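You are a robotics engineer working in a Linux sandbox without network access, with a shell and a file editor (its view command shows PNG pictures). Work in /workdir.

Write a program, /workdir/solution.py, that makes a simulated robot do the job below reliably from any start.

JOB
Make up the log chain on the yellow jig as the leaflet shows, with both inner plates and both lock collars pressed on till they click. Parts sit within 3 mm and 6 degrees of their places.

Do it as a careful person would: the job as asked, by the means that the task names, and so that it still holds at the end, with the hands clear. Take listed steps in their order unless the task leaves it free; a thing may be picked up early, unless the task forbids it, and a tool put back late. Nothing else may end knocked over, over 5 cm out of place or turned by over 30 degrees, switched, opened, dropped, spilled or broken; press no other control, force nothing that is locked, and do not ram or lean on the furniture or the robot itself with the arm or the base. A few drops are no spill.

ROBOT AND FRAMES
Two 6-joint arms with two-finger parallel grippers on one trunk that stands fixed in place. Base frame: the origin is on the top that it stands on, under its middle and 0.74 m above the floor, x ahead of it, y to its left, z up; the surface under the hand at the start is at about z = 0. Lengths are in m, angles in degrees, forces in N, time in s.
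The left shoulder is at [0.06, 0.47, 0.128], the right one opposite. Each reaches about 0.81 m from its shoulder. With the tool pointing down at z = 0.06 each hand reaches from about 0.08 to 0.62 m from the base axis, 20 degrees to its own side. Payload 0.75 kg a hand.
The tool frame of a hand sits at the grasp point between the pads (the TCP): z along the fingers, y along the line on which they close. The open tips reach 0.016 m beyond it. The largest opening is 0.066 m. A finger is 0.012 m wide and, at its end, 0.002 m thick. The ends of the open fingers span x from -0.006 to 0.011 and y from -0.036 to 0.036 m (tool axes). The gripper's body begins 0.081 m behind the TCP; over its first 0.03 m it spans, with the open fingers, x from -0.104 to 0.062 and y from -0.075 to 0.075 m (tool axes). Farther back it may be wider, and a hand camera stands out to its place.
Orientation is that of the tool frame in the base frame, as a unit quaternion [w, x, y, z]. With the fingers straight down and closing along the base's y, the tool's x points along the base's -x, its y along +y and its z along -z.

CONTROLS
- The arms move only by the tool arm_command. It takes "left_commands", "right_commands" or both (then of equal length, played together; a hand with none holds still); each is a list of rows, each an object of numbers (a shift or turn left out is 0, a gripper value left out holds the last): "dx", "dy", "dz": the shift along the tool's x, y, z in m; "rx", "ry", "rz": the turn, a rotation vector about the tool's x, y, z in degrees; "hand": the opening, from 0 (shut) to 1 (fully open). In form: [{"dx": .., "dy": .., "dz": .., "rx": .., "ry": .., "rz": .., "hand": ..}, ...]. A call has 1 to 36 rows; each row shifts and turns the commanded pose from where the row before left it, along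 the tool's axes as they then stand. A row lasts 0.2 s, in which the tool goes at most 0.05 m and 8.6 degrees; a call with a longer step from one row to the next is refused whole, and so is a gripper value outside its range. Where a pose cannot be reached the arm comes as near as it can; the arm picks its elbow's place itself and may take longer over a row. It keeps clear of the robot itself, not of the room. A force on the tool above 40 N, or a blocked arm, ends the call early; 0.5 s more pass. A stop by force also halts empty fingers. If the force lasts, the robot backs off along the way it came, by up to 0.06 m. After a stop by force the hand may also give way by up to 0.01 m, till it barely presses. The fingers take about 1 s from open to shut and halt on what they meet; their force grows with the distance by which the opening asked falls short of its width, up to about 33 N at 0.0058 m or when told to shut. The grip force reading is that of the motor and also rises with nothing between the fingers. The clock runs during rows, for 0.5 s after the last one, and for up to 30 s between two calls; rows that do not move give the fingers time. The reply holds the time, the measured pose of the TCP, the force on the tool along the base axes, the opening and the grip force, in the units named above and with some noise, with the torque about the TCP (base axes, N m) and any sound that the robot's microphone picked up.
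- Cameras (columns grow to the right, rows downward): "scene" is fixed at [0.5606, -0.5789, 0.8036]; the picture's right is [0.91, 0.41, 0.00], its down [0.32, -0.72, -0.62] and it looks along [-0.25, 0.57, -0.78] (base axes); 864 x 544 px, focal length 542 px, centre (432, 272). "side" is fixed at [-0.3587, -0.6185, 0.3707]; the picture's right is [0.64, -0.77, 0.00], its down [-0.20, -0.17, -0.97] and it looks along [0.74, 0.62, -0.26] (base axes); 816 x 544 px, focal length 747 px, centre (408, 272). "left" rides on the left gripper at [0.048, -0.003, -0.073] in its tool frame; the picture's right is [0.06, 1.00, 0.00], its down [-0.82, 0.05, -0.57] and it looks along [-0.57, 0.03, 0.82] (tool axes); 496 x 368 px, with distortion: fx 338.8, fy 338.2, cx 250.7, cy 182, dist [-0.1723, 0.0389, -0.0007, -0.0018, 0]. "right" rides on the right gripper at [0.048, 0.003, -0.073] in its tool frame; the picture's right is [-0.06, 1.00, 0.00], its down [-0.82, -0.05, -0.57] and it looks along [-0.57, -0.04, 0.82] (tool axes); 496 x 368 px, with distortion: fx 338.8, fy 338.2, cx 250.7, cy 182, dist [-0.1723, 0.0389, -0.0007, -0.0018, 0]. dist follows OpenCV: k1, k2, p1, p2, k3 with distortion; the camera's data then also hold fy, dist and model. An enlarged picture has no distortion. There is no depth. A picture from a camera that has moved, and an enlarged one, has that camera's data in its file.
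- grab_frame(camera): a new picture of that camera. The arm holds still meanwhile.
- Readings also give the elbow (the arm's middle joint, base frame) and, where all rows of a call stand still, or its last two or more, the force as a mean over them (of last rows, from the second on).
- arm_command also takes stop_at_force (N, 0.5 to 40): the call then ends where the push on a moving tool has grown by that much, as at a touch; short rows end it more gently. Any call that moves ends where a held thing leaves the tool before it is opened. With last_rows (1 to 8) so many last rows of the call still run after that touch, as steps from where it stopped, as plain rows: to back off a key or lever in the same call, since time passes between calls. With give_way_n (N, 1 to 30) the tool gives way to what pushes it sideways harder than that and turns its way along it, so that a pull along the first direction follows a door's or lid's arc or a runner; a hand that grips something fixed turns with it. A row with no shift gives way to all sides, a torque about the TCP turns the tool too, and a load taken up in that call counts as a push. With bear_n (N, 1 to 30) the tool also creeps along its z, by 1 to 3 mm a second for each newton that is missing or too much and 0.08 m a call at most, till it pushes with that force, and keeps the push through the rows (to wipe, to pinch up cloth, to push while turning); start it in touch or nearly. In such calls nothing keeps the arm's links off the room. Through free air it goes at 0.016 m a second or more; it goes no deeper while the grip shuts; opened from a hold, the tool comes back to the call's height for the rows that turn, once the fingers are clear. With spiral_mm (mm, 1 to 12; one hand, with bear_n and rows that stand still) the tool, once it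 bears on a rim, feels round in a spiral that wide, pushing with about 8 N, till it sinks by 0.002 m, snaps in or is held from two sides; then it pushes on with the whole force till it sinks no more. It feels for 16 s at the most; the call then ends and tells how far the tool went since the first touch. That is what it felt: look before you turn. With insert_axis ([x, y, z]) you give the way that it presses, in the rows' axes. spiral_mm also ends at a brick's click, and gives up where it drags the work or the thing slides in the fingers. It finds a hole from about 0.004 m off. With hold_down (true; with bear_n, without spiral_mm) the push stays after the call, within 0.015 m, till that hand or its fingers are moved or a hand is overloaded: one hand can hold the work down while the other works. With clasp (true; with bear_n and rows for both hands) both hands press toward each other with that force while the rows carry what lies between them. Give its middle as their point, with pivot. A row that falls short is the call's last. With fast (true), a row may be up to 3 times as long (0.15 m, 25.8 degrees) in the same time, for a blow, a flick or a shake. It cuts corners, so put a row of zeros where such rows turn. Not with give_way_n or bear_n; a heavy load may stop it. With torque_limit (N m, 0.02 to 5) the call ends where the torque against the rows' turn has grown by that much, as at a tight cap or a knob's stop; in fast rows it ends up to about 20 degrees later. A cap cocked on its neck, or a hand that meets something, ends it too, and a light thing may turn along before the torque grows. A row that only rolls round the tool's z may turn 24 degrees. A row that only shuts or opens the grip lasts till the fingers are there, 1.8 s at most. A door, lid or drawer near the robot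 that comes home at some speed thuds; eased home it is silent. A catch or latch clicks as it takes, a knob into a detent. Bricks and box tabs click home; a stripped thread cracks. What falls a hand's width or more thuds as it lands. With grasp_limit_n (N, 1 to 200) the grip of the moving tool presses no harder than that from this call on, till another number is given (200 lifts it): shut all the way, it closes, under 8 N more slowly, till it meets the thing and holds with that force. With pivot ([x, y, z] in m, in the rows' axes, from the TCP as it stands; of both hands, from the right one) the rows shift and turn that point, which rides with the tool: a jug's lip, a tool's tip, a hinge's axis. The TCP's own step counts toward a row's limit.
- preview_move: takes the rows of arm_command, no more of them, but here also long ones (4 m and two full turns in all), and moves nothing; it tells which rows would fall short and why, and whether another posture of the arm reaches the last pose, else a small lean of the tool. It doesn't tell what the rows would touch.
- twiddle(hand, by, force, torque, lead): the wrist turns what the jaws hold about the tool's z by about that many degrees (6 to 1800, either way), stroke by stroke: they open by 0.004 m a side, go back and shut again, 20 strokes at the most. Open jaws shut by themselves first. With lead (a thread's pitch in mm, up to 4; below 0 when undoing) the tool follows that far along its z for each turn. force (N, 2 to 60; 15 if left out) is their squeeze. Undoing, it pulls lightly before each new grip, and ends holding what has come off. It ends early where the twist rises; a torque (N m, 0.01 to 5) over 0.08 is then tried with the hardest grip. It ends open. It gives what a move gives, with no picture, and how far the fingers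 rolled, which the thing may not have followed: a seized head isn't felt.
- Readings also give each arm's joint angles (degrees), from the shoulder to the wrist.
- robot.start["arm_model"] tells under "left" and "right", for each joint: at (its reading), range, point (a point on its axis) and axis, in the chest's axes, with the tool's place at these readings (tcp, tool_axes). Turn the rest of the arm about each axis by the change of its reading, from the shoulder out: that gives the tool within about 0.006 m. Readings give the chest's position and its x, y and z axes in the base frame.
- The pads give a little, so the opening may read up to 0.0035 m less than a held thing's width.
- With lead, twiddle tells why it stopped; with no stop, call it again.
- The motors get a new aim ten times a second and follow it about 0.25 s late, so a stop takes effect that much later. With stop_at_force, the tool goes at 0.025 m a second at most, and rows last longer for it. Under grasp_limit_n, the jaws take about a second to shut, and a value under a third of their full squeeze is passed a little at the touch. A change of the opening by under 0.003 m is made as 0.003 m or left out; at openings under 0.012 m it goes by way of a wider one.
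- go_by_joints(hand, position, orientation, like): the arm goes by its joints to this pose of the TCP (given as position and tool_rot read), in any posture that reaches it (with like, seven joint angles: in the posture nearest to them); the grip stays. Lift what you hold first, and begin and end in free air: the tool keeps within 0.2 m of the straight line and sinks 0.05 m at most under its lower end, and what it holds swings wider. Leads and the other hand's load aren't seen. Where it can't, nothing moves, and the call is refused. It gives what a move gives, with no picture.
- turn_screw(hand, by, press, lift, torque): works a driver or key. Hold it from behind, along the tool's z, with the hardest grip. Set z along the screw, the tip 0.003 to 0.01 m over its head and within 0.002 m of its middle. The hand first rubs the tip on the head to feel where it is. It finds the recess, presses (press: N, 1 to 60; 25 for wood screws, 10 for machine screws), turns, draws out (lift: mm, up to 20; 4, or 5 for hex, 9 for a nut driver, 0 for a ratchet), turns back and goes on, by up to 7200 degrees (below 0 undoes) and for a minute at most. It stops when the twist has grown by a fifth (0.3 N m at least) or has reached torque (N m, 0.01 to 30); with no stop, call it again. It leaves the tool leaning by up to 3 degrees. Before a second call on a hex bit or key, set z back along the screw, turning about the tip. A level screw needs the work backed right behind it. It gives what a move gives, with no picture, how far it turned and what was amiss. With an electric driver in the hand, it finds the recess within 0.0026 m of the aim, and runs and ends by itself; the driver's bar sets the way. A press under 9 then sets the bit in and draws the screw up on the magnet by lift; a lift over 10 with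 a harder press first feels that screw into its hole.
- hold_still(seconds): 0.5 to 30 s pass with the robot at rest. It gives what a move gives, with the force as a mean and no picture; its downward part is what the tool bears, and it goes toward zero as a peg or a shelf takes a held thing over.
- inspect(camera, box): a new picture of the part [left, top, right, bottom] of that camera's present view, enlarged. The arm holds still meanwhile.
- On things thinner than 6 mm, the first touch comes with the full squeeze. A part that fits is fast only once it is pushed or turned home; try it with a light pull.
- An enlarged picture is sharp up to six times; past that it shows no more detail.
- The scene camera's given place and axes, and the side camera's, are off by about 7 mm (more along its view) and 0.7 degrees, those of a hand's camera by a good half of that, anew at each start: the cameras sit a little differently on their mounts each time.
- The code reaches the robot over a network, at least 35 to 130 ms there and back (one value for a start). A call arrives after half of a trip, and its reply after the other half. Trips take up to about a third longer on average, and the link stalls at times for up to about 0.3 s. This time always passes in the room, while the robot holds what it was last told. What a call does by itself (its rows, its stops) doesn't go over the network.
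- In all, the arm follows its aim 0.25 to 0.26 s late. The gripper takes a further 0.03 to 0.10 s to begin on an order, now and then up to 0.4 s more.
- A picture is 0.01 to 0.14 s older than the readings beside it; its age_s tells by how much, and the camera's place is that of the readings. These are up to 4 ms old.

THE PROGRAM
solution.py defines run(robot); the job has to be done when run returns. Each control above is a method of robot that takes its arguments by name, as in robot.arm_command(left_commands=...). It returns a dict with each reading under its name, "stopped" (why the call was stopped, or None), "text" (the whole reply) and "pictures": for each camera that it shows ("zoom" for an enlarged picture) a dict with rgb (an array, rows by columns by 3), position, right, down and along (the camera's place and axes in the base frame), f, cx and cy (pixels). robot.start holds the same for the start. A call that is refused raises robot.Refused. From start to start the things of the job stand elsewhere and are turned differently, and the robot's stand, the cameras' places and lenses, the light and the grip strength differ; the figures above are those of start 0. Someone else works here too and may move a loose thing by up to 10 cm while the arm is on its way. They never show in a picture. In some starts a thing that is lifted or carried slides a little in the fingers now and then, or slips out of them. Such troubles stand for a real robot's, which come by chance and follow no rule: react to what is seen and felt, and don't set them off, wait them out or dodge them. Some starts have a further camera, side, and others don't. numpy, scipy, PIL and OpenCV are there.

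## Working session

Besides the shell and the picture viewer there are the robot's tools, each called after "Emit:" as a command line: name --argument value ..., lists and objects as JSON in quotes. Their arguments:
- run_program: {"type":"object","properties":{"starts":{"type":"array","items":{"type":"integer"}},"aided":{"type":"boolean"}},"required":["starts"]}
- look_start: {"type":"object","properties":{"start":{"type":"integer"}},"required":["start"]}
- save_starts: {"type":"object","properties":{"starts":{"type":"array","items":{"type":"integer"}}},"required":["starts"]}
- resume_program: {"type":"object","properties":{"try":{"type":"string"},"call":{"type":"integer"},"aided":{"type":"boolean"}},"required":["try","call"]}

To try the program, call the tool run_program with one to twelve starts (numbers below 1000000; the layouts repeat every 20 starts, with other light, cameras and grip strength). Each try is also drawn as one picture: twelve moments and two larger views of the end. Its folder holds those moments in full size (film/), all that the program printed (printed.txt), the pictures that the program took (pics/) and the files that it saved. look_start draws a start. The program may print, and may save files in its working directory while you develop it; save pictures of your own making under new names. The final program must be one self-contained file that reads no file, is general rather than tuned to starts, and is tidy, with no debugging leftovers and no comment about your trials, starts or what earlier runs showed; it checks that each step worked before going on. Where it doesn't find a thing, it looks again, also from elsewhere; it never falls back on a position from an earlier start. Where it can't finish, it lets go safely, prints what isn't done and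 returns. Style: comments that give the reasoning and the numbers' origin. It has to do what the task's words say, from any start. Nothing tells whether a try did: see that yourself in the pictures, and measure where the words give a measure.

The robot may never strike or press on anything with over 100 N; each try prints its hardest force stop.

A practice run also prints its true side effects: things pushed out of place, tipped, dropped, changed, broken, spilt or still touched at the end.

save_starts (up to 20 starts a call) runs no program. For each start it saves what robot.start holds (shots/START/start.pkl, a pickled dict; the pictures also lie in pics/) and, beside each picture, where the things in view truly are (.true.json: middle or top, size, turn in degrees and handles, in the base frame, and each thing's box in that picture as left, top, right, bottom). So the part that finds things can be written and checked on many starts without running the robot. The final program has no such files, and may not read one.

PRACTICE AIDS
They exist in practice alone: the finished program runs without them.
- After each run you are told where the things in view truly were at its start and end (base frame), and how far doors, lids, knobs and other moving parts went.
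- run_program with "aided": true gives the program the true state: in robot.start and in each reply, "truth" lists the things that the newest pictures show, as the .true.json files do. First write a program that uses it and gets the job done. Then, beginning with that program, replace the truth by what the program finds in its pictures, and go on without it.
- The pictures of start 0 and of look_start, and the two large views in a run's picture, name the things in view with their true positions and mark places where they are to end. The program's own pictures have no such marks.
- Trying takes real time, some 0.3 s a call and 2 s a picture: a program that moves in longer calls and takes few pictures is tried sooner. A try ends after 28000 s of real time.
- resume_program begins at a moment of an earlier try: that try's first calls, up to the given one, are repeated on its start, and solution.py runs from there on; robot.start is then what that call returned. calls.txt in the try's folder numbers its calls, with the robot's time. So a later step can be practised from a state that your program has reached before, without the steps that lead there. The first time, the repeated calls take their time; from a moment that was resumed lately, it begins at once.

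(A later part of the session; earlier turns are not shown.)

```bash
cd /workdir; cat src/c_kin.py src/d_parts.py
```

```text
class Linkage:
    """One arm as its motors read it: waist, shoulder, elbow, forearm roll,
    wrist pitch and wrist roll, the last three meeting in one point."""

    MOVING = [0, 1, 3, 4, 5, 6]          # the robot lists a seventh, fixed joint
    AXES = np.array([Z, Y, Y, Z, Y, Z])

    def __init__(self, start, side):
        model = start["arm_model"][side]
        chest = pose(np.array(start["chest position"]) * 1000,
                     nearest_rotation(np.array(start["chest axes"]).T))
        points = carry(chest, np.array(model["point"])[self.MOVING] * 1000)
        axes = np.array(model["axis"])[self.MOVING] @ chest[:3, :3].T
        at = np.array(model["at"])[self.MOVING] * DEG
        tool = chest @ pose(np.array(model["tcp"]) * 1000,
                            nearest_rotation(np.array(model["tool_axes"]).T))
        self.shoulder, elbow, wrist = points[1], points[2], points[4]
        upper, fore = elbow - self.shoulder, wrist - elbow
        self.lengths = np.linalg.norm([upper, fore, tool[:3, 3] - wrist], axis=1)
        # Own angles: the heading of the arm's plane, then turns about the axes
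        # above, all zero with the arm stretched straight up.
        across = np.cross(Z, unit((wrist - self.shoulder) * [1, 1, 0]))
        own = np.array([Z, across, across, unit(fore), axes[4] * np.sign(axes[4] @ across), tool[:3, 2]])
        self.signs = np.sign(np.sum(own * axes, axis=1))
        self.zeros = self.solve(tool) - self.signs * at
        ends = self.zeros[:, None] + self.signs[:, None] * np.array(model["range"])[self.MOVING] * DEG
        self.low, self.high = ends.min(axis=1), ends.max(axis=1)

    def angles(self, readings):
        return self.zeros + self.signs * np.array(readings)[self.MOVING] * DEG

    def chain(self, q):
        """The tool's pose, and a point on and the direction of each joint's axis."""
        rotation, point = np.eye(3), self.shoulder
        points, axes = np.empty((6, 3)), np.empty((6, 3))
        for i, length in enumerate((0, self.lengths[0], self.lengths[1], 0, 0, self.lengths[2])):
            points[i], axes[i] = point, rotation @ self.AXES[i]
            rotation = rotation @ turn(self.AXES[i] * q[i])
            point = point + rotation[:, 2] * length
        return pose(point, rotation), points, axes

    def tool(self, q):
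        return self.chain(q)[0]

    def jacobian(self, q):
        tool, points, axes = self.chain(q)
        return np.vstack([np.cross(axes, tool[:3, 3] - points).T, axes.T])

    def solve(self, tool):
        """Joint angles (elbow up, wrist bent down) for a pose; None beyond reach."""
        a, b, c = self.lengths
        w = tool[:3, 3] - c * tool[:3, 2] - self.shoulder
        cosine = (w @ w - a * a - b * b) / (2 * a * b)
        if abs(cosine) > 1:
            return None
        elbow = math.acos(cosine)
        shoulder = math.atan2(math.hypot(w[0], w[1]), w[2]) - math.atan2(b * math.sin(elbow), a + b * cosine)
        r = (turn(Z * heading(w)) @ turn(Y * (shoulder + elbow))).T @ tool[:3, :3]
        return np.array([heading(w), shoulder, elbow, math.atan2(r[1, 2], r[0, 2]),
                         math.acos(np.clip(r[2, 2], -1, 1)), math.atan2(r[2, 1], -r[2, 0])])


# Sizes of the kit, measured in enlarged pictures. Each part's frame has its
# origin in the middle of its underside, x along its length and z up.
HALF_PITCH, PLATE_RADIUS, PLATE = 33.0, 15.8, 4.0
ENDS = (-HALF_PITCH, HALF_PITCH)
OUTLINE = stadium(HALF_PITCH, PLATE_RADIUS)
SPUR_TIP = 39.8
SPUR = np.array([[22, PLATE_RADIUS], [5, SPUR_TIP], [-5, SPUR_TIP], [-22, PLATE_RADIUS]])
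JIG_TOP, RIB_TOP, PAD_TOP, PEG_TOP, RAIL_TOP = 12.0, 15.7, 16.3, 42.6, 12.0
PIN_RADIUS, PIN_TOP, BUSH_RADIUS, BUSH_TOP = 5.45, 57.0, 8.2, 35.0
SHIM_TOP = 2.0


def plate_shape(bore=0):
    return Shape().slab(OUTLINE, 0, PLATE, [(x, 0, bore) for x in ENDS] if bore else ())


def link_shape(radius, top, bevel, bore=0):
    link = plate_shape(bore)
    for x in ENDS:
        link.turned(x, radius, PLATE, top, bevel, 0, bore, bevel)
    return link


def jig_shape():
    jig = Shape().slab(rectangle(-134.4, 134.4, -35.5, 35.5), 0, JIG_TOP)
    for side in (-1, 1):
        jig.slab(rectangle(side * 50.4, side * 119.5, -18.5, 18.5), JIG_TOP, PAD_TOP)
        jig.slab(rectangle(-41.5, 41.5, side * 17.3, side * 21.5), JIG_TOP, RIB_TOP)
        jig.turned(side * 3 * HALF_PITCH, 5.35, PAD_TOP, PEG_TOP, 2)
        for y in (-27, 27):
            jig.loop(circle(side * 125, y, 3.5), JIG_TOP + 1)
    return jig


def rails_shape(length, apart):
    rails = Shape()
    for y in (-apart / 2, apart / 2):
        rails.slab(rectangle(-length / 2, length / 2, y - 4, y + 4), 0, RAIL_TOP)
        for x in (5 - length / 2, length / 2 - 5):
            rails.loop(circle(x, y, 3.5), RAIL_TOP + 1)
    return rails


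def leaflet_shape():
    face = np.array([[0, -210, 0], [0, 210, 0], [193, 210, 265], [193, -210, 265], [0, -210, 0]], float)
    return Shape().solid(np.vstack([face[:4], face[2:4] * (1, 1, 0)])).edge(face)


def stand_shape():
    """A block that holds another job's tools upright: an arbor, a drill and a thumb screw."""
    stand = Shape().slab(rectangle(-20, 130, -20, 20), 0, 35).turned(110, 9, 35, 41, 0.5)
    stand.turned(0, 12, 35, 58, 0.5).turned(0, 16.5, 58, 63.5, 0.5).turned(0, 8, 63.5, 116, 0.5).loop(circle(0, 0, 4), 116)
    return stand.solid(np.vstack([raised(circle(60, 0, 3, 4), z) for z in (35, 114)]))


class Hold:
    """Two opposite sides of a part that the fingertips can pinch: the point midway between
    their top edges, how far apart and how high they are, and how unwelcome the hold is.
    A round one can be pinched from any side, the others only along the part's y."""

    def __init__(self, top, width, height, is_round=False, cost=0.0):
        self.top, self.width, self.height = np.array(top, float), width, height
        self.is_round, self.cost = is_round, cost


class Kind:
    """A sort of thing to look for. `period` is the turn in degrees after which it looks the
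    same (0 if round), and `face` holds points of its top, where its tint is judged. `leans` are turns
    about its x and y with which it often leans on something, `falls` further ones after a fall."""

    def __init__(self, name, count, shape, period, face=(), tint=None, holds=(), leans=(), falls=()):
        self.name, self.count, self.shape, self.period = name, count, shape, period
        self.face, self.tint, self.holds, self.leans, self.falls = np.array(face), tint, holds, leans, falls
        self.centre = (shape.corners.min(axis=0) + shape.corners.max(axis=0)) / 2 * Z
        self.radius = np.linalg.norm(shape.corners[:, :2], axis=1).max()
        self.holes = [(x, 0, 0) for x in (ENDS if period else (0,))]
        self.step = 1.25 if self.radius < 20 else 2.5 if self.radius < 100 else 3.5      # of the search's grid

    def turns(self):
        """The turns about its axis after which it fits the same place again."""
        return [pose(rotation=Z * yaw * DEG) for yaw in range(0, 360, self.period or 15)]

    def stances(self, fallen=False, yaws=None):
        """Poses over the origin in which it may rest: level, or leaning on a rail or the like.
        One that has fallen may also lie on the jig, on the chain or on its side."""
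        yaws = yaws or np.arange(0, self.period or 1, min(6, 120 * self.step / self.radius))
        heights = RESTS if fallen else RESTS[:2] if self.leans else RESTS[:1]
        found = [pose(Z * z, Z * yaw * DEG) for yaw in yaws for z in heights]
        for lean, yaw in itertools.product(self.leans + self.falls * fallen, yaws if self.period else range(0, 360, 20)):
            at = self.grounded(turn(Z * yaw * DEG) @ turn(np.array([*lean, 0]) * DEG))
            found += [lifted(at, z) for z in RESTS[:1 + fallen]]
        return found

    def grounded(self, rotation):
        """The pose over the origin in which it touches the table when turned so."""
        at = pose(-rotation @ self.centre, rotation)
        return lifted(at, -lowest([Body(self.shape, at)]))


def rolls(*degrees):
    return tuple((side * angle, 0) for angle in degrees for side in (-1, 1))


def slopes(*degrees):
    return tuple(lean[::-1] for lean in rolls(*degrees))


def ring_kind(name, count, tint, radius, height, bore, bevel, leans=(), falls=(25, 90)):
    return Kind(name, count, Shape().turned(0, radius, 0, height, bevel, bevel, bore, bevel), 0,
                raised(circle(0, 0, (radius + bore) / 2, 16), height), tint,
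                [Hold(Z * height, 2 * radius, height, is_round=True)], rolls(*leans)[::2], rolls(*falls)[::2])


def link_kind(name, count, radius, top, bevel, bore=0):
    """A link is taken by one of its pins or by its plate."""
    by_a_pin = [Hold((x, 0, top), 2 * radius, top - PLATE, is_round=True) for x in ENDS]
    return Kind(name, count, link_shape(radius, top, bevel, bore), 180, PLATE_FACE, STEEL, by_a_pin + PLATE_HOLDS,
                falls=slopes(10, 20) + rolls(12, 27, 101))


# Tints against the wood (see View.tinted), each about twice as wide as what pictures show.
STEEL, BRASS = ((-0.3, 0.05), (-0.5, 0.05)), ((-0.12, 0.25), (0.06, 2))
PAPER = ((-0.3, -0.035), (-0.5, -0.1))
RED, BLUE = ((0.25, 2), (-0.4, 0.3)), ((-2, -0.22), (-2, -0.25))
PLATE_FACE = raised(np.array(list(itertools.product(np.linspace(-20, 20, 7), (-9, 0, 9)))), PLATE)
PLATE_HOLDS = [Hold((x, 0, PLATE), 2 * PLATE_RADIUS, PLATE) for x in (0, -10, 10, -20, 20)]
# The spur plate is taken from its back to the spur's tip, or else beside the spur.
SPUR_HOLDS = [Hold((0, (SPUR_TIP - PLATE_RADIUS) / 2, PLATE), SPUR_TIP + PLATE_RADIUS, PLATE),
              *(Hold((x, 0, PLATE), 2 * PLATE_RADIUS, PLATE) for x in (-30, 30))]
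# What a part may come to lie on: the table, the jig or a rail, a link's plate, the rollers, the bushes.
RESTS = (0, JIG_TOP, 18, 46, 53)

PIN_LINK = link_kind("pin link", 1, PIN_RADIUS, PIN_TOP, 1.5)
BUSH_LINK = link_kind("bush link", 2, BUSH_RADIUS, BUSH_TOP, 0.6, 5.9)
ROLLER = ring_kind("roller", 4, STEEL, 14, 26, 9, 1)
# With one end on a rail a plate slopes by up to 14 degrees, with one side on it by twice that.
INNER_PLATE = Kind("inner plate", 2, plate_shape(8.75), 180, PLATE_FACE, STEEL, PLATE_HOLDS,
                   slopes(13) + rolls(27), slopes(26) + rolls(14, 42, 58))
SHIM = ring_kind("shim", 2, BRASS, 12.5, SHIM_TOP, 6, 0.6, leans=(18, 35, 52), falls=(68,))
SPUR_PLATE = Kind("spur plate", 1, plate_shape(5.9).slab(SPUR, 0, PLATE), 360, PLATE_FACE, RED, SPUR_HOLDS,
                  slopes(13), slopes(26) + rolls(14, 27, 42, 58))
COLLAR = ring_kind("lock collar", 2, BLUE, 10.6, 11, 5.8, 1)
PARTS = (PIN_LINK, BUSH_LINK, ROLLER, INNER_PLATE, SHIM, SPUR_PLATE, COLLAR)

JIG = jig_shape()
LEAFLET = Kind("leaflet", 2, leaflet_shape(), 360, [(3.5, y, 5) for y in range(-200, 201, 20)], PAPER)
FIXTURES = (LEAFLET, Kind("shim rails", 1, rails_shape(110, 15), 180),
            Kind("plate rails", 1, rails_shape(240, 66), 180), Kind("tool stand", 1, stand_shape(), 360))

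PINCH = np.array([4.0, 0, 16])           # midway between the fingertips, in the tool frame
TIP_HALF_WIDTH, TIP_THICKNESS, OPENING = 5.0, 1.6, 66.0


@functools.lru_cache(maxsize=256)
def finger_shape(gap):
    """Both fingers in the tool frame: wedges, measured at the tip and 35 mm behind it."""
    tip = np.array([[9.1, 0, 16], [-1, 0, 16], [-1, TIP_THICKNESS, 16], [9.1, TIP_THICKNESS, 16]]) + Y * gap / 2
    middle = np.array([[15.7, 3.8, -19], [-13.8, 3.5, -19], [-14.3, 17, -19], [16, 17.3, -19]]) + Y * gap / 2
    fingers = Shape()
    for mirror in ((1, 1, 1), (1, -1, 1)):
        fingers.solid(np.vstack([tip, 2 * middle - tip]) * mirror).edge(np.vstack([tip, tip[:1]]) * mirror)
        for line in zip(tip * mirror, middle * mirror):
            fingers.edge(line)
    return fingers


def fingertip_height(tool, gap):
    """How high the lowest inner corner of the fingertips is."""
    return carry(tool, PINCH)[2] - abs(tool[2, 0]) * TIP_HALF_WIDTH - abs(tool[2, 1]) * gap / 2


def palm_shape():
    """The gripper's body, as the robot's description gives it, and the camera's housing."""
    body = np.array(list(itertools.product(np.linspace(-104, 62, 7), np.linspace(-75, 75, 6), (-81, -140))))
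    camera = np.array(list(itertools.product((30, 55, 80), (-25, 0, 25), (-62, -110))), float)
    return Shape().solid(body).solid(camera)


PALM = palm_shape()


def hand_at(tool, gap):
    return [Body(finger_shape(round(gap, 1)), tool), Body(PALM, tool)]


def column(x, y, radius, top):
    return Body(Shape().solid(np.vstack([raised(circle(0, 0, radius, 10), z) for z in (0, top)])), pose((x, y, 0)))
```

```bash
cd /workdir; cat src/e_arm.py
```

```text
class Setback(Exception):
    """A step didn't go as it should; the caller looks again and retries."""


class Lost(Setback):
    """A part is nowhere to be seen."""


class Blocked(Setback):
    """There is no free way to a pose."""


def camera_pose(picture):
    axes = np.column_stack([picture["right"], picture["down"], picture["along"]])
    return pose(np.array(picture["position"]) * 1000, nearest_rotation(axes))


def photograph(robot, camera, box, at, table):
    """An enlarged view of a box. Wood alone gives a grain of about 0.6; from 1 on the camera's
    own begins to drown the edges of dark parts, so up to four pictures are averaged."""
    def take():
        return robot.inspect(camera=camera, box=box.astype(int).ravel().tolist())["pictures"]["zoom"]

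    first = take()
    more = [take()["rgb"] for _ in range(min(3, int((View(first, at).grain - 0.8) / 0.2)))]
    return View({**first, "rgb": np.mean([first["rgb"], *more], axis=0).round().astype(np.uint8)}, at, table)


def cautious(information, shift, degrees):
    """A fit's information, allowing for errors that the fit cannot know of."""
    return np.linalg.inv(4 * np.linalg.inv(information + sureness(100, 30)) + np.linalg.inv(sureness(shift, degrees)))


def eased(start, end, pace=6):
    """Values from start to end, a row each: at most `pace` apart, slowly at first and last."""
    if abs(end - start) < 0.1:
        return [end]
    speeds = np.r_[0.5, np.ones(int(abs(end - start) / pace) + 1), 0.5, 0.2]
    return start + (end - start) * np.cumsum(speeds) / speeds.sum()


RUN_UP = 24                              # mm above its goal from where an exact approach begins
LEANS = ((0, 0), (16, 0), (-16, 0), (0, 15), (0, -15), (32, 0), (-32, 0))


class Arm:
    """One arm with its hand camera. Poses are true ones over the table; joint
    angles are those that the motors read."""

    # What the readings leave out: where the arm's foot stands, an offset in each
    # joint (the waist's is part of the foot's) and how the camera sits on the hand.
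    DOUBT = np.r_[40, 40, 8, np.array([0.7, 0.7, 5, 0.01, 1.2, 1.2, 4, 3, 2]) * DEG, [4] * 3, [0.4 * DEG] * 3]
    # The controller keeps the waist from turning over 76.5 degrees towards the trunk.
    INWARD = 74 * DEG
    # How far friction lets each joint trail its aim.
    FRICTION = np.array([0.25, 0.65, 0.35, 0.12, 0.15, 0.35]) * DEG
    # N mm for each radian that a joint is kept off its aim, from the readings when pressing on the table.
    STIFFNESS = np.array([3, 4.2, 2.9, 1.2, 1.2, 0.5]) * 1000 / DEG

    def __init__(self, robot, side):
        self.robot, self.side = robot, side
        self.outward = 1 if side == "left" else -1
        self.linkage = Linkage(robot.start, side)
        self.take(robot.start)
        self.given_mount = inverse(self.linkage.tool(self.q)) @ camera_pose(robot.start["pictures"][side])
        self.sightings = []
        self.adopt(np.zeros(18))
        self.aim = self.q.copy()
        # In fine moves the aim is off by the sag, by the friction on the way down and by what experience adds.
        self.drag, self.bias = np.zeros(6), np.zeros(6)
        self.held, self.hold, self.in_hand = None, None, None     # a part, by what, and its pose in the tool frame
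        self.misfits = 0                     # setbacks since it was taken
        self.table, self.parked, self.clicked, self.shaken = None, False, False, False
        # Room for the lag before each joint's end. The shoulder leans back little
        # farther than over its own foot, and the elbow is never straight.
        self.low, self.high = self.linkage.low + 4 * DEG, self.linkage.high - 3 * DEG
        self.low[1:5] = np.array([-14, 30, -75, 25]) * DEG
        self.high[3] = 75 * DEG
        self.low[0], self.high[0] = sorted((-self.outward * self.INWARD, self.outward * 45 * DEG))

    # ---- readings and calibration

    def take(self, reply):
        """Joint angles from all readings: the tool's place is finer than the angles' 0.1 degrees."""
        def reading(name):
            return np.array(reply[f"{self.side}_{name}"])

        q = self.linkage.angles(reading("joint angles"))
        tool = self.linkage.tool(q)
        misses = np.r_[reading("position") * 1000 - tool[:3, 3],
                       turn_of(quaternion_matrix(reading("tool_rot")) @ tool[:3, :3].T), np.zeros(6)]
        noise = np.r_[[0.1] * 3, [0.08 * DEG] * 3, [0.05 * DEG] * 6]
        slopes = np.vstack([self.linkage.jacobian(q), np.eye(6)])
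        self.q = q + np.linalg.lstsq(slopes / noise[:, None], misses / noise, rcond=None)[0]
        self.gap, self.squeeze = reading("gripper_width") * 1000, reading("grasp_force")
        self.force = reading("force")
        self.reply = reply

    def adopt(self, errors):
        self.errors = errors
        shoulder = pose(self.linkage.shoulder)
        self.foot = shoulder @ pose(errors[:3], errors[3:6]) @ inverse(shoulder)
        self.offsets = errors[6:12]
        self.mount = self.given_mount @ pose(errors[12:15], errors[15:])

    def tool(self, q=None):
        return self.foot @ self.linkage.tool((self.q if q is None else q) + self.offsets)

    def joints(self, tool):
        """The joint angles for a pose of the tool, or None if it can't be had."""
        q = self.linkage.solve(inverse(self.foot) @ tool)
        if q is None:
            return None
        return q - self.offsets if self.allows(q - self.offsets) else None

    def allows(self, q, slack=0):
        """A wall may stand right beside the foot, 105 mm from its axis. The upper
        arm, leaning back towards it, keeps 25 mm within that."""
        overhang = self.linkage.lengths[0] * math.sin(self.linkage.zeros[1] - q[1] - slack / 3) * math.sin(-self.outward * q[0])
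        return overhang < 80 and np.all(q > self.low - slack) and np.all(q < self.high + slack)

    def misses(self, errors):
        """How far from their known poses the things were seen, in standard deviations."""
        self.adopt(errors)
        return np.array([root @ six((inverse(jig.pose) @ self.tool(q) if jig else np.eye(4)) @ self.mount @ seen)
                         for q, jig, seen, root in self.sightings])

    def learn(self, view, seen_at, information, jig=None):
        """Refit the errors with one more sighting: of the jig or, without one, of
        the fingers, whose frame is the tool's."""
        trust = cautious(information, 0.5, 0.12) if jig else cautious(information, 0.1, 0.3)
        self.sightings.append((self.q, jig, inverse(view.pose) @ seen_at, np.linalg.cholesky(trust).T))
        self.calibrate()

    def calibrate(self):
        errors = self.errors
        for _ in range(4):
            now = self.misses(errors)
            slopes = np.stack([self.misses(errors + step) - now
                               for step in np.diag(self.DOUBT) * 1e-3], axis=-1) * 1e3
            weight = 1 / np.sqrt(1 + np.sum(now ** 2, axis=1) / 30)
            slopes = np.vstack([(slopes * weight[:, None, None]).reshape(-1, 18), np.eye(18)])
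            misses = np.r_[(now * weight[:, None]).ravel(), errors / self.DOUBT]
            errors = errors - np.linalg.lstsq(slopes, misses, rcond=None)[0] * self.DOUBT
        self.adopt(errors)

    # ---- pictures

    def look(self, points=None):
        """A picture, enlarged to take in the given points."""
        box = np.array([[0, 0], [496, 368]])
        if points is not None:
            local = carry(inverse(self.tool() @ self.mount), points)
            flat = local[:, :2] / np.maximum(local[:, 2:], 1)
            # The lens draws a point at radius r in by about 1 / (1 + 0.17 r^2).
            pixels = flat / (1 + 0.17 * np.minimum(np.sum(flat ** 2, axis=1, keepdims=True), 1.5)) * 338 + (250, 183)
            box = np.array([np.clip(pixels.min(axis=0) - 10, 0, box[1] - 90), np.clip(pixels.max(axis=0) + 10, 90, box[1])])
        view = photograph(self.robot, self.side, box, self.tool() @ self.mount, self.table)
        view.blinds = hand_at(self.tool(), self.gap)[:1]
        return view

    # ---- motion

    def sag(self, q):
        """The aim that makes up for the arm's weight: about 1.25 degrees in the
        shoulder at half a metre's reach, and 0.6 in the elbow under a level forearm."""
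        fore = math.sin(q[1] + q[2])
        return np.array([0, -0.75 * (math.sin(q[1]) + fore), -0.6 * fore, 0, 0, 0]) * DEG

    def command(self, rows, **how):
        try:
            self.take(self.robot.arm_command(**{self.side + "_commands": rows}, **how))
        except self.robot.Refused as refusal:
            self.regain_aim()
            raise Setback(f"a move was refused: {refusal}")
        self.parked = False
        self.clicked |= any(sound in str(self.reply.get("heard")) for sound in ("snap", "click"))
        trouble = self.reply["stopped"] or next(
            (line for line in self.reply["text"].splitlines() if "out of reach" in line or "leant on" in line), None)
        if trouble:
            self.regain_aim()
            self.shaken = True
            raise Setback(trouble)

    def send(self, aims, gap=None):
        """One row for each aim, or more where a row would be too long."""
        rows, last = [], self.aim
        for aim in aims:
            step = six(inverse(self.linkage.tool(last)) @ self.linkage.tool(aim))
            count = 1 + int(max(np.linalg.norm(step[:3]) / 46, np.linalg.norm(step[3:]) / (8.2 * DEG)))
            tools = [self.linkage.tool(q) for q in np.linspace(last, aim, count + 1)]
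            for before, after in zip(tools, tools[1:]):
                step = six(inverse(before) @ after) / np.repeat((1000, DEG), 3)
                rows.append(dict(zip(("dx", "dy", "dz", "rx", "ry", "rz"), step.tolist())))
            last = aim
        if gap is not None:
            rows[0]["hand"] = min(gap / OPENING, 1)
        for i in range(0, len(rows), 36):
            self.command(rows[i:i + 36])
        self.aim = last

    def set_gap(self, gap):
        """Open or shut the fingers. The second row covers the gripper's late start."""
        self.command([{"hand": min(gap / OPENING, 1)}, {}])

    def regain_aim(self):
        """Rows are steps from the commanded pose, which is unknown at first and
        after a stop; a move by joints to where the tool is sets it anew."""
        self.aim = self.q + self.sag(self.q)
        tool = self.linkage.tool(self.aim)
        vector = turn_of(tool)
        angle = np.linalg.norm(vector)
        try:
            self.take(self.robot.go_by_joints(
                hand=self.side, position=(tool[:3, 3] / 1000).tolist(), like=list(self.reply[self.side + "_joint angles"]),
                orientation=[math.cos(angle / 2), *(unit(vector) * math.sin(angle / 2)).tolist()]))
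        except self.robot.Refused:
            self.aim = self.q.copy()

    def reachable(self, tool):
        """Like joints(), without the margins kept in planning."""
        q = self.linkage.solve(inverse(self.foot) @ tool)
        if q is None or q[2] - self.offsets[2] < 24 * DEG:           # the controller stops the elbow at 19
            raise Setback("a pose was out of reach")
        return q - self.offsets

    def aims(self, tools, rising=False):
        """The aims that lead the tool through these poses. On the way up the
        pitching joints trail on their other side, and the rest stand still."""
        drag = self.drag * (0, -1, -1, 0, -1, 0) if rising else self.drag
        return [q + self.sag(q) + drag + self.bias for q in map(self.reachable, tools)]

    def bodies(self, q=None, gap=None):
        """The hand and what it holds."""
        tool = self.tool(q)
        held = [Body(self.held.shape, tool @ self.in_hand)] if self.held else []
        return hand_at(tool, self.gap if gap is None else gap) + held

    def has_dropped(self):
        """The pads give by up to 3.5 mm; if the fingers have shut farther, they have lost their hold."""
        return self.held is not None and self.gap < self.hold.width - 5

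    def above(self, q, height):
        """Joint angles that put the lowest point of hand and load so high, as
        nearly straight above where q has them as the arm can."""
        tool = self.tool(q)
        rise = height - lowest(self.bodies(q))
        outward = unit((tool[:3, 3] - self.linkage.shoulder) * (1, 1, 0))
        for shift in sorted(range(-120, 130, 6), key=abs) if rise > 1 else ():
            higher = self.joints(pose(Z * rise + outward * shift) @ tool)
            if higher is not None:
                return higher
        return q

    def travel(self, goal, room, gap=None, floor=20):
        """Go to these joint angles by the lowest arch that clears everything, if
        need be drawing the hand in or swinging it away from the trunk on the way."""
        least = min(lowest(self.bodies(q)) for q in (self.q, goal))
        widest = max(self.gap, gap or 0)
        detours = [np.array([swing * self.outward, -tuck, 1.2 * tuck, 0, -0.2 * tuck, 0]) * DEG
                   for tuck, swing in ((0, 0), (15, 0), (0, 15), (30, 0), (15, 30))]
        for detour, height in itertools.product(detours, np.arange(max(least, floor), 300, 12)):
            ends = [self.above(q, height) for q in (self.q, goal)]
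            # The wrist does its rolling in the middle, where there is the most room.
            middle = [np.r_[(np.mean(ends, axis=0) + detour)[:5], end[5]] for end in ends] if detour.any() else []
            if self.is_free([ends[0], *middle, ends[1]], room, widest):
                self.glide([self.q, ends[0], *middle, ends[1], goal], gap)
                # An aim that was set while something pushed on the arm is set once more in free air.
                if self.shaken:
                    self.shaken = False
                    self.regain_aim()
                return
        raise Blocked("there is no free way")

    def is_free(self, corners, room, gap):
        """Under way the tool may be 14 mm off its path; near the path's ends, where it is slow, less."""
        path = np.vstack([np.linspace(start, end, 2 + int(np.abs(end - start).max() / (2 * DEG)))
                          for start, end in zip(corners, corners[1:])])
        places = np.array([self.tool(q)[:3, 3] for q in path])
        needed = np.minimum(*[room.clearance(self.bodies(path[i], gap)) - 2 + 0.5 * np.linalg.norm(places - places[i], axis=1)
                              for i in (0, -1)])
        return all(room.clearance(self.bodies(q, gap), 14) >= min(need, 14) and self.allows(q, 3 * DEG)
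                   for q, need in zip(path[1:], needed[1:]))

    def glide(self, corners, gap=None):
        """Run along a polyline of joint angles, easing in and out and slowing at its corners."""
        aims = []
        for start, end in zip(corners, corners[1:]):
            step = six(inverse(self.linkage.tool(start)) @ self.linkage.tool(end))
            rows = max(np.linalg.norm(step[:3]) / 42, np.linalg.norm(step[3:]) / (7.6 * DEG), abs(end[5] - start[5]) / (9 * DEG))
            if rows > 0.05:
                speeds = np.r_[0.4, np.ones(math.ceil(rows - 0.5)), 0.4]
                aims += [q + self.sag(q) for q in start + np.outer(np.cumsum(speeds) / speeds.sum(), end - start)]
        self.send(aims + [corners[-1] + self.sag(corners[-1])], gap)
        self.bias = np.zeros(6)

    def miss(self, goal, points):
        """How far sideways these points of the tool frame are from where the goal would put them."""
        return np.linalg.norm((carry(self.tool(), points) - carry(goal, points))[:, :2], axis=1).max()

    def settle(self, goal, points, tolerance, tries=5, shaft=0):
        """Bring the tool nearer to a pose than friction lets it stop by itself. Coming
        always from above and from the same side, each joint lags by the same amount,
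        which the next try makes up for. The last `shaft` mm are straight down."""
        outward = (goal[:3, 3] - self.linkage.shoulder) * (1, 1, 0)
        # The waist sticks within 0.3 degrees and the shoulder within up to 1 (9 mm), either way.
        away = Z * RUN_UP + np.cross(Z, outward) * 1.1 * DEG
        up = [pose(Z * shaft + away * share) @ goal for share in (0, 0.5, 1)[0 if shaft else 1:]]
        down = [pose(Z * shaft + away * share) @ goal for share in (0.75, 0.45, 0.22, 0.08, 0)]
        down += [lifted(goal, height) for height in eased(shaft, 0)]
        q = self.reachable(goal)
        self.drag = self.FRICTION * np.tanh((q - self.reachable(up[-1])) / (0.3 * DEG))
        for attempt in range(tries):
            self.send(self.aims(up, rising=True) + self.aims(down))
            miss, high = self.miss(goal, points), self.tool()[2, 3] - goal[2, 3]
            good = miss < tolerance + 0.1 * attempt and abs(high) < 2
            if not good or tries == 1:
                # A small miss is partly chance. No joint needs over 2 degrees unless something is in the way.
                self.bias = np.clip(self.bias + (q - self.q) * (1 if miss > 1.5 else 0.7), -2 * DEG, 2 * DEG)
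            if good:
                break
        return miss

    def lower(self, start, goal):
        """Go straight down from start to goal and return how short it has stayed."""
        self.send(self.aims(lifted(goal, height) for height in eased(start[2, 3] - goal[2, 3], 0)))
        # A shoulder that reverses on the way sticks for up to 15 mm. Free air reads under 4 N.
        for _ in range(5):
            if self.short_of(goal) < 2 or self.force[2] > 4:
                break
            self.bias += (self.reachable(goal) - self.q) * (0, 1, 1, 0, 1, 0) * min(1, 5 / self.short_of(goal))
            self.send(self.aims([goal]))
        # The rest is tried by aiming deeper, till a push stands out from the friction.
        for deeper in (1, 2, 3):
            if self.short_of(goal) < 0.5 or self.force[2] > 8:
                break
            self.send(self.aims([lifted(goal, -deeper)]))
        return self.short_of(goal)

    def short_of(self, goal):
        return self.tool()[2, 3] - goal[2, 3]

    def pushing(self, force):
        """What to add to an aim for the fingertips to push with this force. Just aiming
        farther would bend the softest joints, and so push in another direction."""
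        tool, points, axes = self.linkage.chain(self.q + self.offsets)
        return np.cross(axes, carry(tool, PINCH) - points) @ force / self.STIFFNESS

    def press(self, goal):
        """Push down ever harder until a click is heard. The reading grows by up to 5 N a step
        and the controller stops the arm at 40 N, so the last step begins under 34 N."""
        aim = self.aims([goal])[0]
        for force in range(9, 40, 3):
            if not self.clicked and self.force[2] < 34:
                self.send([aim + self.pushing(-Z * force)])

    def wiggle(self, goal, radius, push=0):
        """Circle round a pose and come back to it, so that a bevel finds its hole. The joints' friction
        swallows about 1.5 mm of the radius, and a sideways push of 2 N or so makes up for the part's."""
        ring = [turn(Z * 40 * DEG * i) @ X * radius * share for i, share in enumerate(np.r_[0.5, np.ones(10), 0.6, 0.3, 0])]
        aims = self.aims(pose(shift) @ goal for shift in ring)
        self.send([aim - self.drag * (1, 0, 0, 1, 1, 1) + self.pushing(shift / 2 - Z * push) for aim, shift in zip(aims, ring)])

    def wipe(self, shift, height):
        """Draw along what the fingertips rest on, bearing on it as it sinks, and come up by so much."""
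        def rows(way, count):
            return [dict(zip(("dx", "dy", "dz"), (way @ self.tool()[:3, :3] / count / 1000).tolist()))] * count

        self.command([{}] * 3 + rows(shift, math.ceil(np.linalg.norm(shift) / 2.5)), bear_n=5)
        self.command(rows(Z * height, math.ceil(height / 12)))
        self.regain_aim()

    def rise(self, height):
        """Go straight up from where the tool is or, at the end of the arm's reach, as straight as it can."""
        start = self.tool()
        try:
            aims = self.aims((lifted(start, height - rest) for rest in eased(height, 0, 12)), rising=True)
        except Setback:
            return self.glide([self.q, self.above(self.q, lowest(self.bodies()) + height)])
        self.send(aims)

    def stations(self, point, distance, sight):
        """Joint angles from which the camera sees a point so far away, `sight`
        degrees from the tool's axis (the fingertips are at 26), and the tool's lean."""
        ray = turn(-Y * sight * DEG) @ Z
        for (pitch, roll), yaw in itertools.product(LEANS, range(0, 360, 20)):
            rotation = turn(Z * yaw * DEG) @ DOWN @ turn(np.array([roll, pitch, 0]) * DEG)
            q = self.joints(pose(point - rotation @ (self.mount[:3, 3] + ray * distance), rotation))
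            if q is not None:
                yield q, (pitch, roll)
```

```bash
cd /workdir; cat src/f_find.py; cat src/g_bench.py
```

```text
class Thing(Body):
    """A part or fixture that pictures have shown."""

    def __init__(self, kind, at):
        super().__init__(kind.shape, at)
        self.kind = kind
        self.score, self.evidence = 0.0, 0.0     # of its best picture, and summed over all
        self.sight = Z                           # the way to the camera that last saw it closely
        self.failed_grips, self.relays = [], 0   # the tool's poses from its middle; how often it was laid down

    @property
    def middle(self):
        return self.placed(self.kind.centre)

    def rating(self, view, scene):
        """From 0 to 1: how well a view bears it out, by edges and by tint."""
        support, visible = view.support(self, scene)
        return support * min(1, visible / 0.6) * min(1, self.tint_share([view], scene) / 0.5)

    def tint_share(self, views, scene):
        if not self.kind.tint:
            return 1.0
        tinted = []
        for view in views:
            face = self.placed(self.kind.face)
            seen = view.holds(view.project(face))
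            for other in [*scene, *view.blinds]:
                seen &= other is self or ~other.hides(face, view.eye)
            tinted += list(view.tinted(view.colours(face), self.kind.tint)[seen])
        return np.mean(tinted) if tinted else 0.0

    def align(self, view, scene):
        """Fit it to a view from a first guess that may be off by two steps of the search."""
        step = self.kind.step * view.f / np.linalg.norm(self.middle - view.eye)      # in pixels
        prior = sureness([4, 4, 3], [0.5, 0.5, 5]) if lean_of(self.pose) < DEG else sureness(4, 7)
        fit([view], scene, {self: prior}, [self], [reach for reach in (24, 12) if reach < 4 * step] + [7, 4, 3])

    def neighbours(self, scene):
        """The bodies that it touches, as far as pictures can tell."""
        points = self.placed(self.shape.cloud)
        return [other for other in scene if other is not self and other.distance(points, 3.5) < 3.5]

    def slide(self, eye, z):
        """Move it along the line of sight till its lowest point is so high."""
        ray = eye - self.middle
        self.pose = pose(ray / ray[2] * (z - lowest([self]))) @ self.pose

    def refit(self, view, scene):
        """Fit it closely and return how credible the result is. Distance is what one picture
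        tells worst, so it is set on the table or a rail if it comes to lie near that height."""
        fit([view], scene, {self: sureness(3, 5)}, [self], (6, 4, 3))
        free, credit = self.pose, view.support(self, scene)[0]
        # What leans, or lies above the table, needs something to rest on, unless it is on its side.
        credit -= 0.15 * (lean_of(free) < 75 * DEG and not self.neighbours(scene))
        height = min(RESTS[:2], key=lambda z: abs(z - free[2, 3]))
        if lean_of(free) < 15 * DEG and abs(height - free[2, 3]) < 5:
            # The top is what the picture has shown best, so that stays on its line of sight.
            top = self.kind.face.mean(axis=0)
            self.pose = levelled(free @ pose(top), height + top[2], view.eye) @ pose(-top)
            fit([view], scene, {self: level_sureness(2, 3)}, [self], (5, 3))
            # With fewer freedoms the fit catches fewer edges by chance.
            level = view.support(self, scene)[0] + 0.06 - 0.15 * bool(height and not self.neighbours(scene))
            if level > credit:
                return level
        self.pose = free
        if lowest([self]) < 4:
            self.slide(view.eye, 0)
        return credit

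    def come_to_rest(self, view, scene):
        """Fit it closely. A flat part's tilt and height have false optima, so unless the first
        fit is good (true ones rate over 0.65) it is tried in all other stances too."""
        best, found, starts = self.refit(view, scene), self.pose, []
        if best > 0.7:
            return
        sight = (view.eye - self.middle) / (view.eye - self.middle)[2]
        for z in (-10, -5, 5, 10):
            self.pose = pose(sight * z) @ found
            if lowest([self]) > -2:
                starts.append((1, self.pose))
        for stance in self.kind.stances(True, [heading(found[:3, 0]) / DEG]):
            middle = carry(stance, self.kind.centre)
            self.pose = pose(view.eye + sight * (middle[2] - view.eye[2]) - middle) @ stance
            if lowest([self]) < 1 or self.neighbours(scene):
                fit([view], scene, {self: sureness(3, 5)}, [self], (24, 10))
                starts.append((view.support(self, scene)[0], self.pose))
        for _, self.pose in sorted(starts, key=lambda start: -start[0])[:9]:
            if (credit := self.refit(view, scene)) > best + 0.04:
                best, found = credit, self.pose
        self.pose = found


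def find_yellow_bar(view, yaws):
    """Where a level bar of the jig's size covers the most yellow, or None."""
    corner, step = np.array([0, -450.0]), 3
    image, seen = view.from_above(corner, (200, 300), JIG_TOP, step)
    if not seen.any():
        return None
    yellow = np.log((image[..., :2].mean(axis=2) + 8) / (image[..., 2] + 8))
    # By this measure the jig is 0.3 to 0.5 yellower than the wood.
    yellow = (np.clip((yellow - np.median(yellow[seen]) - 0.17) / 0.1, -1, 1) * seen).astype(np.float32)
    best, found = 0.25, None
    for yaw in yaws:
        outline = carry(pose(rotation=Z * yaw), JIG.corners[:4])[:, 1::-1] / step + 50
        bar = cv2.fillConvexPoly(np.zeros((101, 101), np.float32), (outline * 16).astype(np.int32), 1, 8, 4)
        cover = cv2.filter2D(yellow, -1, bar, borderType=cv2.BORDER_CONSTANT) / bar.sum()
        if cover.max() > best:
            best, cell = cover.max(), np.unravel_index(cover.argmax(), cover.shape)
            found = pose([*(corner + step * np.array(cell)), 0], Z * yaw)
    return found


def find_jig(view, known=None):
    """The jig's pose as this view has it, and the fit's information; None if it isn't seen.
    Its y axis points away from the robot."""
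    yaws = heading(known[:3, 0]) + np.arange(-9, 10, 3) * DEG if known is not None else np.arange(-180, 0, 3) * DEG
    rough = find_yellow_bar(view, yaws)
    best, found = 0.55, None
    # A camera that isn't calibrated yet may be 5 % nearer or farther than it reads.
    for scale in (0, 0.05, -0.05) if rough is not None else ():
        jig = Body(JIG, pose((rough[:3, 3] - view.eye) * scale) @ rough)
        information = fit([view], [jig], {jig: sureness(20, 5)}, reaches=(20, 12, 6, 3))
        support, visible = view.support(jig, [])
        if support > best and visible > 0.35:
            best, found = support, (jig.pose, information)
        if best > 0.72:
            break
    return found


def find_fingers(view, starts):
    """The same for the fingers in their own hand's camera, trying from these shifts."""
    fingers = view.blinds.pop()
    assumed, best, found = fingers.pose, 0.55, None
    for shift in starts:
        fingers.pose = assumed @ pose(shift)
        information = fit([view], [fingers], {fingers: sureness(4, 0.5)}, reaches=(12, 6, 3))
        support = view.support(fingers, [])[0]
        if support > best:
            best, found = support, (fingers.pose, information)
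    fingers.pose = found[0] if found else assumed
    view.blinds.append(fingers)
    return found


def find_fixtures(kind, views, area, jig, scene):
    """The fixtures of a kind, as all the views together show them. The rails and the stand are
    screwed down square to the jig; a leaflet faces the robot, give or take 6 degrees."""
    yaws = range(84, 97, 2) if kind is LEAFLET else range(0, kind.period, 90)
    stances = [pose(rotation=Z * (heading(jig.pose[:3, 0]) + yaw * DEG)) for yaw in yaws]
    guesses = []
    for view in views:
        for at in Sweep(view, view.footprint(area, 120), kind.step, 1.6 * kind.shape.reach).candidates(kind, stances, 4, jig):
            if all(np.abs(at - guess.pose).max() > 4 for guess in guesses):
                guesses.append(Thing(kind, at))
    for guess in guesses:
        near = [view for view in views if view.support(guess, [])[1] > 0.15]
        fit(near, [guess], {guess: level_sureness(6, 2)}, reaches=(12, 7, 4, 3))
        total, weight = 0, 0.15
        for view in near:
            # Far from the jig the views disagree by a mm or two, so each may shift it a little.
            own = Body(kind.shape, guess.pose)
            fit([view], [own], {own: level_sureness(1.5, 0.4)}, reaches=(4, 3))
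            support, visible = view.support(own, scene)
            visible *= min(1, 350 / np.linalg.norm(guess.middle - view.eye)) ** 3
            total, weight = total + support * visible, weight + visible
        guess.score = total / weight * guess.tint_share(near, scene) ** 2
    found = []
    for guess in sorted(guesses, key=lambda guess: -guess.score):
        if guess.score > 0.33 and all(apart(guess.middle, other.middle) > 1.4 * kind.radius for other in found):
            found.append(guess)
    return found[:kind.count]


def find_parts(view, area, known, scene, close=False, fallen=None):
    """The parts that a view shows in an area, best first. Those known already need less
    proof; so does the kind that has fallen, which is also looked for in more stances."""
    sweeps = {step: Sweep(view, area, step, 26 * step) for step in {kind.step for kind in PARTS}}
    guesses = {Thing(part.kind, part.pose): 0.1 for part in known}
    for kind in PARTS:
        count = kind.count + (6 if kind is fallen else 2)
        for at in sweeps[kind.step].candidates(kind, kind.stances(kind is fallen), count, scene[0]):
            guesses[Thing(kind, at)] = 0.06 * (kind is fallen)
    view.claimed[:] = 0
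    for body in scene:
        # A part that lies on the chain has many edges in common with those below it.
        view.claim(body, scene + known, 1 if body.shape in (kind.shape for kind in FIXTURES) else 0.15)
    for guess in guesses:
        guess.align(view, scene)
        guess.score = guess.rating(view, scene)
    found = []
    for guess in sorted(guesses, key=lambda guess: -guess.score - guesses[guess]):
        if guess.score > 0.25:
            guess.score = guess.rating(view, scene + found)
        if close and guess.score + guesses[guess] > 0.4:
            guess.come_to_rest(view, scene + found + [part for part in known if apart(part.middle, guess.middle) > 20])
            guess.score = guess.rating(view, scene + found)
        # True parts mostly rate 0.6 to 0.9, chance fits under 0.47.
        if guess.score + guesses[guess] > 0.5:
            found.append(guess)
            view.claim(guess, scene + found)
    return found

class Bench:
    """The arms, and what their cameras and the fixed one have shown of the table."""

    PARKED = np.array([0, -5, 100, 0, 85, 0]) * DEG      # drawn in over the arm's own side
    # The calibration's views of the jig: the wrist's roll and the tool's lean. Together
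    # they swing each joint far enough to tell its offset from the others'.
    TOUR = ((-60, (0, 0)), (-100, (-16, 0)), (-140, (0, 15)), (-60, (16, 0)), (-20, (0, -15)),
            (40, (-16, 0)), (90, (16, 0)), (140, (0, -15)), (120, (0, 15)))

    def __init__(self, robot):
        self.robot = robot
        self.arms = [Arm(robot, side) for side in ("left", "right")]
        self.jig, self.fixtures = None, []
        self.loose, self.chain = [], []          # parts that lie about, and parts in their places
        self.area = np.array([[10, -480], [600, 480]], float)    # of the table, as far as the arms reach
        self.scene = View(robot.start["pictures"]["scene"], camera_pose(robot.start["pictures"]["scene"]))
        # Until the table has been surveyed, anything may stand on it up to 120 mm, and more far out.
        self.unknown = [Body(Shape().solid(np.vstack([raised(rectangle(-100, 900, -900, 900), z) for z in (0, 120)])), pose()),
                        Body(Shape().solid(np.vstack([raised(rectangle(x, 900, -900, 900), z)
                                                      for x, z in ((430, 0), (620, 270))])), pose())]

    def standing(self):
        """What stays where it is."""
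        return [self.jig, *self.fixtures, *self.chain]

    def parts(self, kind):
        return [part for part in self.loose if part.kind is kind]

    def missing(self, kind):
        placed = self.chain + [arm.held for arm in self.arms if arm.held]
        return kind.count - sum(part.kind is kind for part in self.loose + placed)

    def room(self, but=()):
        """Everything on the table, with the robot's own pole and feet."""
        feet = np.array([carry(arm.foot, arm.linkage.shoulder) for arm in self.arms])
        pole = feet.mean(axis=0) * (1, 1, 0) - X * self.arms[0].linkage.shoulder[0]
        own = [column(*pole[:2], 55, 700), *(column(x, y, *size) for x, y, _ in feet for size in ((75, 150), (105, 12)))]
        return Room([body for body in own + self.unknown + self.standing() + self.loose if body and body not in but])

    # ---- getting about

    def park(self, arm):
        if not arm.parked:
            arm.travel(self.PARKED, self.room(), OPENING)
            arm.parked = True

    def go(self, arm, q, gap=None):
        """Only one arm is out at a time."""
        for other in self.arms:
            if other is not arm:
                self.park(other)
        # Loose parts may have been moved, so the way leads over the tallest of them.
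        arm.travel(q, self.room(), gap, max((part.shape.corners[:, 2].max() for part in self.loose), default=12) + 8)

    def visit(self, arm, point, distance, sight, cost):
        """Go to the cheapest free place from which the arm's camera sees a point; say whether there is one."""
        room = self.room()
        stations = ((q, arm.bodies(q, OPENING)) for q, _ in sorted(arm.stations(point, distance, sight), key=lambda station: cost(*station)))
        for q in itertools.islice((q for q, bodies in stations if lowest(bodies) > 30 and room.clearance(bodies) > 15), 3):
            with contextlib.suppress(Blocked):
                self.go(arm, q, OPENING)
                return True
        return False

    def outlooks(self, arm):
        """Points that wide views are centred on to cover all that the arm reaches."""
        fan = [(450, angle) for angle in (-68, -45, -22, 2)] + [(270, angle) for angle in (0, -35, -70)]
        return [arm.linkage.shoulder * (1, 1, 0) + turn(Z * arm.outward * angle * DEG) @ X * radius for radius, angle in fan]

    def wide_view(self, arm, point, roll=0, distance=330):
        if self.visit(arm, point, distance, 32, lambda q, lean: abs(q[5] / DEG - roll) + 2 * math.hypot(*lean)):
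            return arm.look()

    def scene_view(self, points=None):
        """The fixed camera's picture, enlarged to take in these points; None if they are out of its view."""
        pixels = self.scene.project(points) if points is not None else np.array([(0, 0), self.scene.size])
        box = np.clip([pixels.min(axis=0), pixels.max(axis=0)], 0, self.scene.size)
        if (box[1] - box[0]).min() > 50:
            return photograph(self.robot, "scene", box, self.scene.pose, self.scene.table)

    def tiles(self):
        """The table in eight areas, each of which the fixed camera enlarges about twice."""
        xs, ys = np.linspace(*self.area[:, 0], 3), np.linspace(*self.area[:, 1], 5)
        return [np.array([[x0, y0], [x1, y1]]) for x0, x1 in zip(xs, xs[1:]) for y0, y1 in zip(ys, ys[1:])]

    def scan(self, tile, fallen=None):
        view = self.scene_view(np.vstack([raised(rectangle(*(tile + [[-30], [30]]).T.ravel()), z) for z in (0, 50)]))
        if view:
            self.examine(view, tile, fallen=fallen)

    # ---- the first look round

    def survey(self):
        for arm in self.arms:
            arm.regain_aim()
            arm.glide([arm.q, np.r_[arm.q[0], self.PARKED[1:5], arm.q[5] / 2], self.PARKED], OPENING)
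            arm.parked = True
        self.locate_jig()
        views = []
        for arm in self.arms:
            self.calibrate(arm)
            views += filter(None, (self.wide_view(arm, point) for point in self.outlooks(arm)))
            self.park(arm)
        for kind in FIXTURES:
            for fixture in find_fixtures(kind, views, self.area + [[0, -300], [0, 300]], self.jig, self.standing()):
                self.fixtures.append(fixture)
                for view in views:
                    view.claim(fixture, self.standing())
        # Another job's washers and collars lie from 480 mm to the right of the jig on.
        self.area[0, 1] = max(self.area[0, 1], self.jig.pose[1, 3] - 440)
        for tile in self.tiles():
            self.scan(tile)
        for view in views:
            self.examine(view, view.footprint(self.area))
        self.unknown = []

    def locate_jig(self):
        """The jig anchors all poses, as the fixed camera sees it or, failing that, a hand's."""
        whole = self.scene_view()
        self.scene.table = whole.table_colour(self.area)
        rough = find_yellow_bar(whole, np.arange(-180, 0, 3) * DEG)
        view = rough is not None and self.scene_view(carry(rough, JIG.corners[:8] * (1.3, 3, 1)))
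        if view and (found := find_jig(view)):
            self.jig = Body(JIG, levelled(found[0], 0, view.eye))
            fit([view], [self.jig], {view: sureness([7, 7, 12], 0.7), self.jig: level_sureness(50, 10)}, reaches=(10, 5, 3))
            self.scene.pose = view.pose
            return
        for arm in self.arms:
            for point in self.outlooks(arm):
                if (view := self.wide_view(arm, point)) and (found := find_jig(view)):
                    self.jig = Body(JIG, levelled(found[0], 0))
                    return
        raise Setback("the jig is not to be seen")

    def calibrate(self, arm):
        """Learn the arm's errors from views of its fingers and of the jig."""
        point = self.jig.pose[:3, 3] + (0, 20 * arm.outward, JIG_TOP)
        for roll, wanted in self.TOUR * 2:
            jigs = sum(jig is not None for _, jig, *_ in arm.sightings)
            if jigs == len(self.TOUR):
                break
            if not self.visit(arm, point, 260, 19, lambda q, lean: abs(q[5] / DEG - roll * arm.outward) + 2 * math.dist(lean, wanted)):
                continue
            view = arm.look(self.jig.placed(JIG.corners[:8] * (1.1, 1.5, 1)) if jigs > 1 else None)
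            if arm.table is None:
                arm.table = view.table_colour(self.area)
            # At first the camera may sit 5 mm from where it is said to.
            starts = itertools.product((-5, 0, 5), (-4, 0, 4), (0,)) if jigs == len(arm.sightings) else [(0, 0, 0)]
            if found := find_fingers(view, starts):
                arm.learn(view, *found)
            view.pose, view.blinds[0].pose = arm.tool() @ arm.mount, arm.tool()
            if found := find_jig(view, self.jig.pose):
                arm.learn(view, *found, self.jig)
        if jigs < 4:
            raise Setback(f"the {arm.side} hand's camera doesn't make out the jig")

    # ---- keeping track of the loose parts

    def examine(self, view, area, target=None, fallen=None):
        """Bring the list of loose parts up to date with a view. A close one, of a target, overrules all before it."""
        scene, close = self.standing(), target is not None
        visible = {part: view.support(part, scene + self.loose)[1] for part in self.loose}
        known = [part for part in self.loose if visible[part] > 0.3]
        found = find_parts(view, area, known, scene, close, fallen)
        if close and not any(new.kind is target.kind and apart(new.middle, target.middle) < 20 for new in found):
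            found = find_parts(view, area, known, scene, close, target.kind)
        for new in found:
            twins = [part for part in visible if part.kind is new.kind and apart(part.middle, new.middle) < 20]
            part = min(twins, key=lambda part: apart(part.middle, new.middle), default=new)
            if part is new:
                self.loose.append(new)
            elif close or new.score > part.score:
                part.pose, part.score = new.pose, new.score + close
            part.evidence += new.score - 0.4 + close
            visible.pop(part, None)
        # Absence tells only in a hand's camera; in the fixed one an arm may be in the way.
        for part in visible if view.blinds else ():
            if visible[part] > 0.7:
                part.evidence = min(part.evidence - 0.2, -1 if close else math.inf)
        self.loose = sorted((part for part in self.loose if part.evidence > 0), key=lambda part: -part.evidence)
        for kind in PARTS:
            while self.missing(kind) < 0:
                self.loose.remove(self.parts(kind)[-1])

    def close_view(self, arm, point, reach, q):
        """A picture of the square round a point, taken from near the joint angles q."""
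        def cost(other, lean):
            # From straight above a picture shows no flanks, and so tells little of height and tilt.
            steep = apart((arm.tool(other) @ arm.mount)[:3, 3], point) < 40
            return np.abs(other - q).sum() / DEG + math.hypot(*lean) + 80 * steep

        if not self.visit(arm, point, 190, 28, cost):
            raise Setback("there is no place to look from")
        return arm.look(box_round(point, reach))

    def look_closely(self, part, arm=None, q=None):
        """See a part and its neighbours, if possible from near where the joint angles q would grip it."""
        arm = arm or min(self.arms, key=lambda arm: strain(arm, part.middle))
        view = self.close_view(arm, part.middle, part.kind.radius + 40, arm.q if q is None else q)
        for fixture in self.fixtures:
            if fixture.distance([part.middle], 80) < 80:
                fit([view], self.standing(), {fixture: level_sureness(1.5, 0.3)}, [fixture], (10, 5))
        part.score = min(part.score, 0.99)
        self.examine(view, box_round(part.middle, part.kind.radius + 40)[[0, 3], :2], part)
        if part in self.loose and part.score < 1:
            self.loose.remove(part)
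        if part not in self.loose:
            raise Setback("it isn't where it was")
        part.sight = unit(view.eye - part.middle)

    def search(self, kind, near):
        """Look for a missing part: where it was last, then with the fixed camera, then everywhere."""
        def look(arm, point, roll, distance=330):
            if view := self.wide_view(arm, point, roll, distance):
                self.examine(view, view.footprint(self.area), fallen=kind)

        def scan(tile):
            for arm in self.arms:
                self.park(arm)
            self.scan(tile, kind)

        arms = sorted(self.arms, key=lambda arm: apart(arm.linkage.shoulder, near))
        near = near * (1, 1, 0)
        looks = [(look, arms[0], near, roll, 260) for roll in (0, 90, -90)]
        looks += [(scan, tile) for tile in sorted(self.tiles(), key=lambda tile: apart(tile.mean(axis=0), near))]
        looks += [(look, arm, point, roll) for roll in (60, -60) for arm in arms
                  for point in sorted(self.outlooks(arm), key=lambda point: apart(point, near))]
        missing, refuted = self.missing(kind), []
        for action, *where in looks:
            known = self.parts(kind)
            action(*where)
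            # Among so many stances some fit by chance, so each find has to bear a close look.
            while suspects := [part for part in self.parts(kind) if part not in known]:
                known.append(part := suspects[0])
                if all(apart(part.middle, place) > 15 for place in refuted):
                    with contextlib.suppress(Setback):
                        self.look_closely(part)
                        continue
                refuted.append(part.middle)
                self.loose = [other for other in self.loose if other is not part]
            if self.missing(kind) < missing:
                return
        raise Lost(f"no {kind.name} is to be seen")
```

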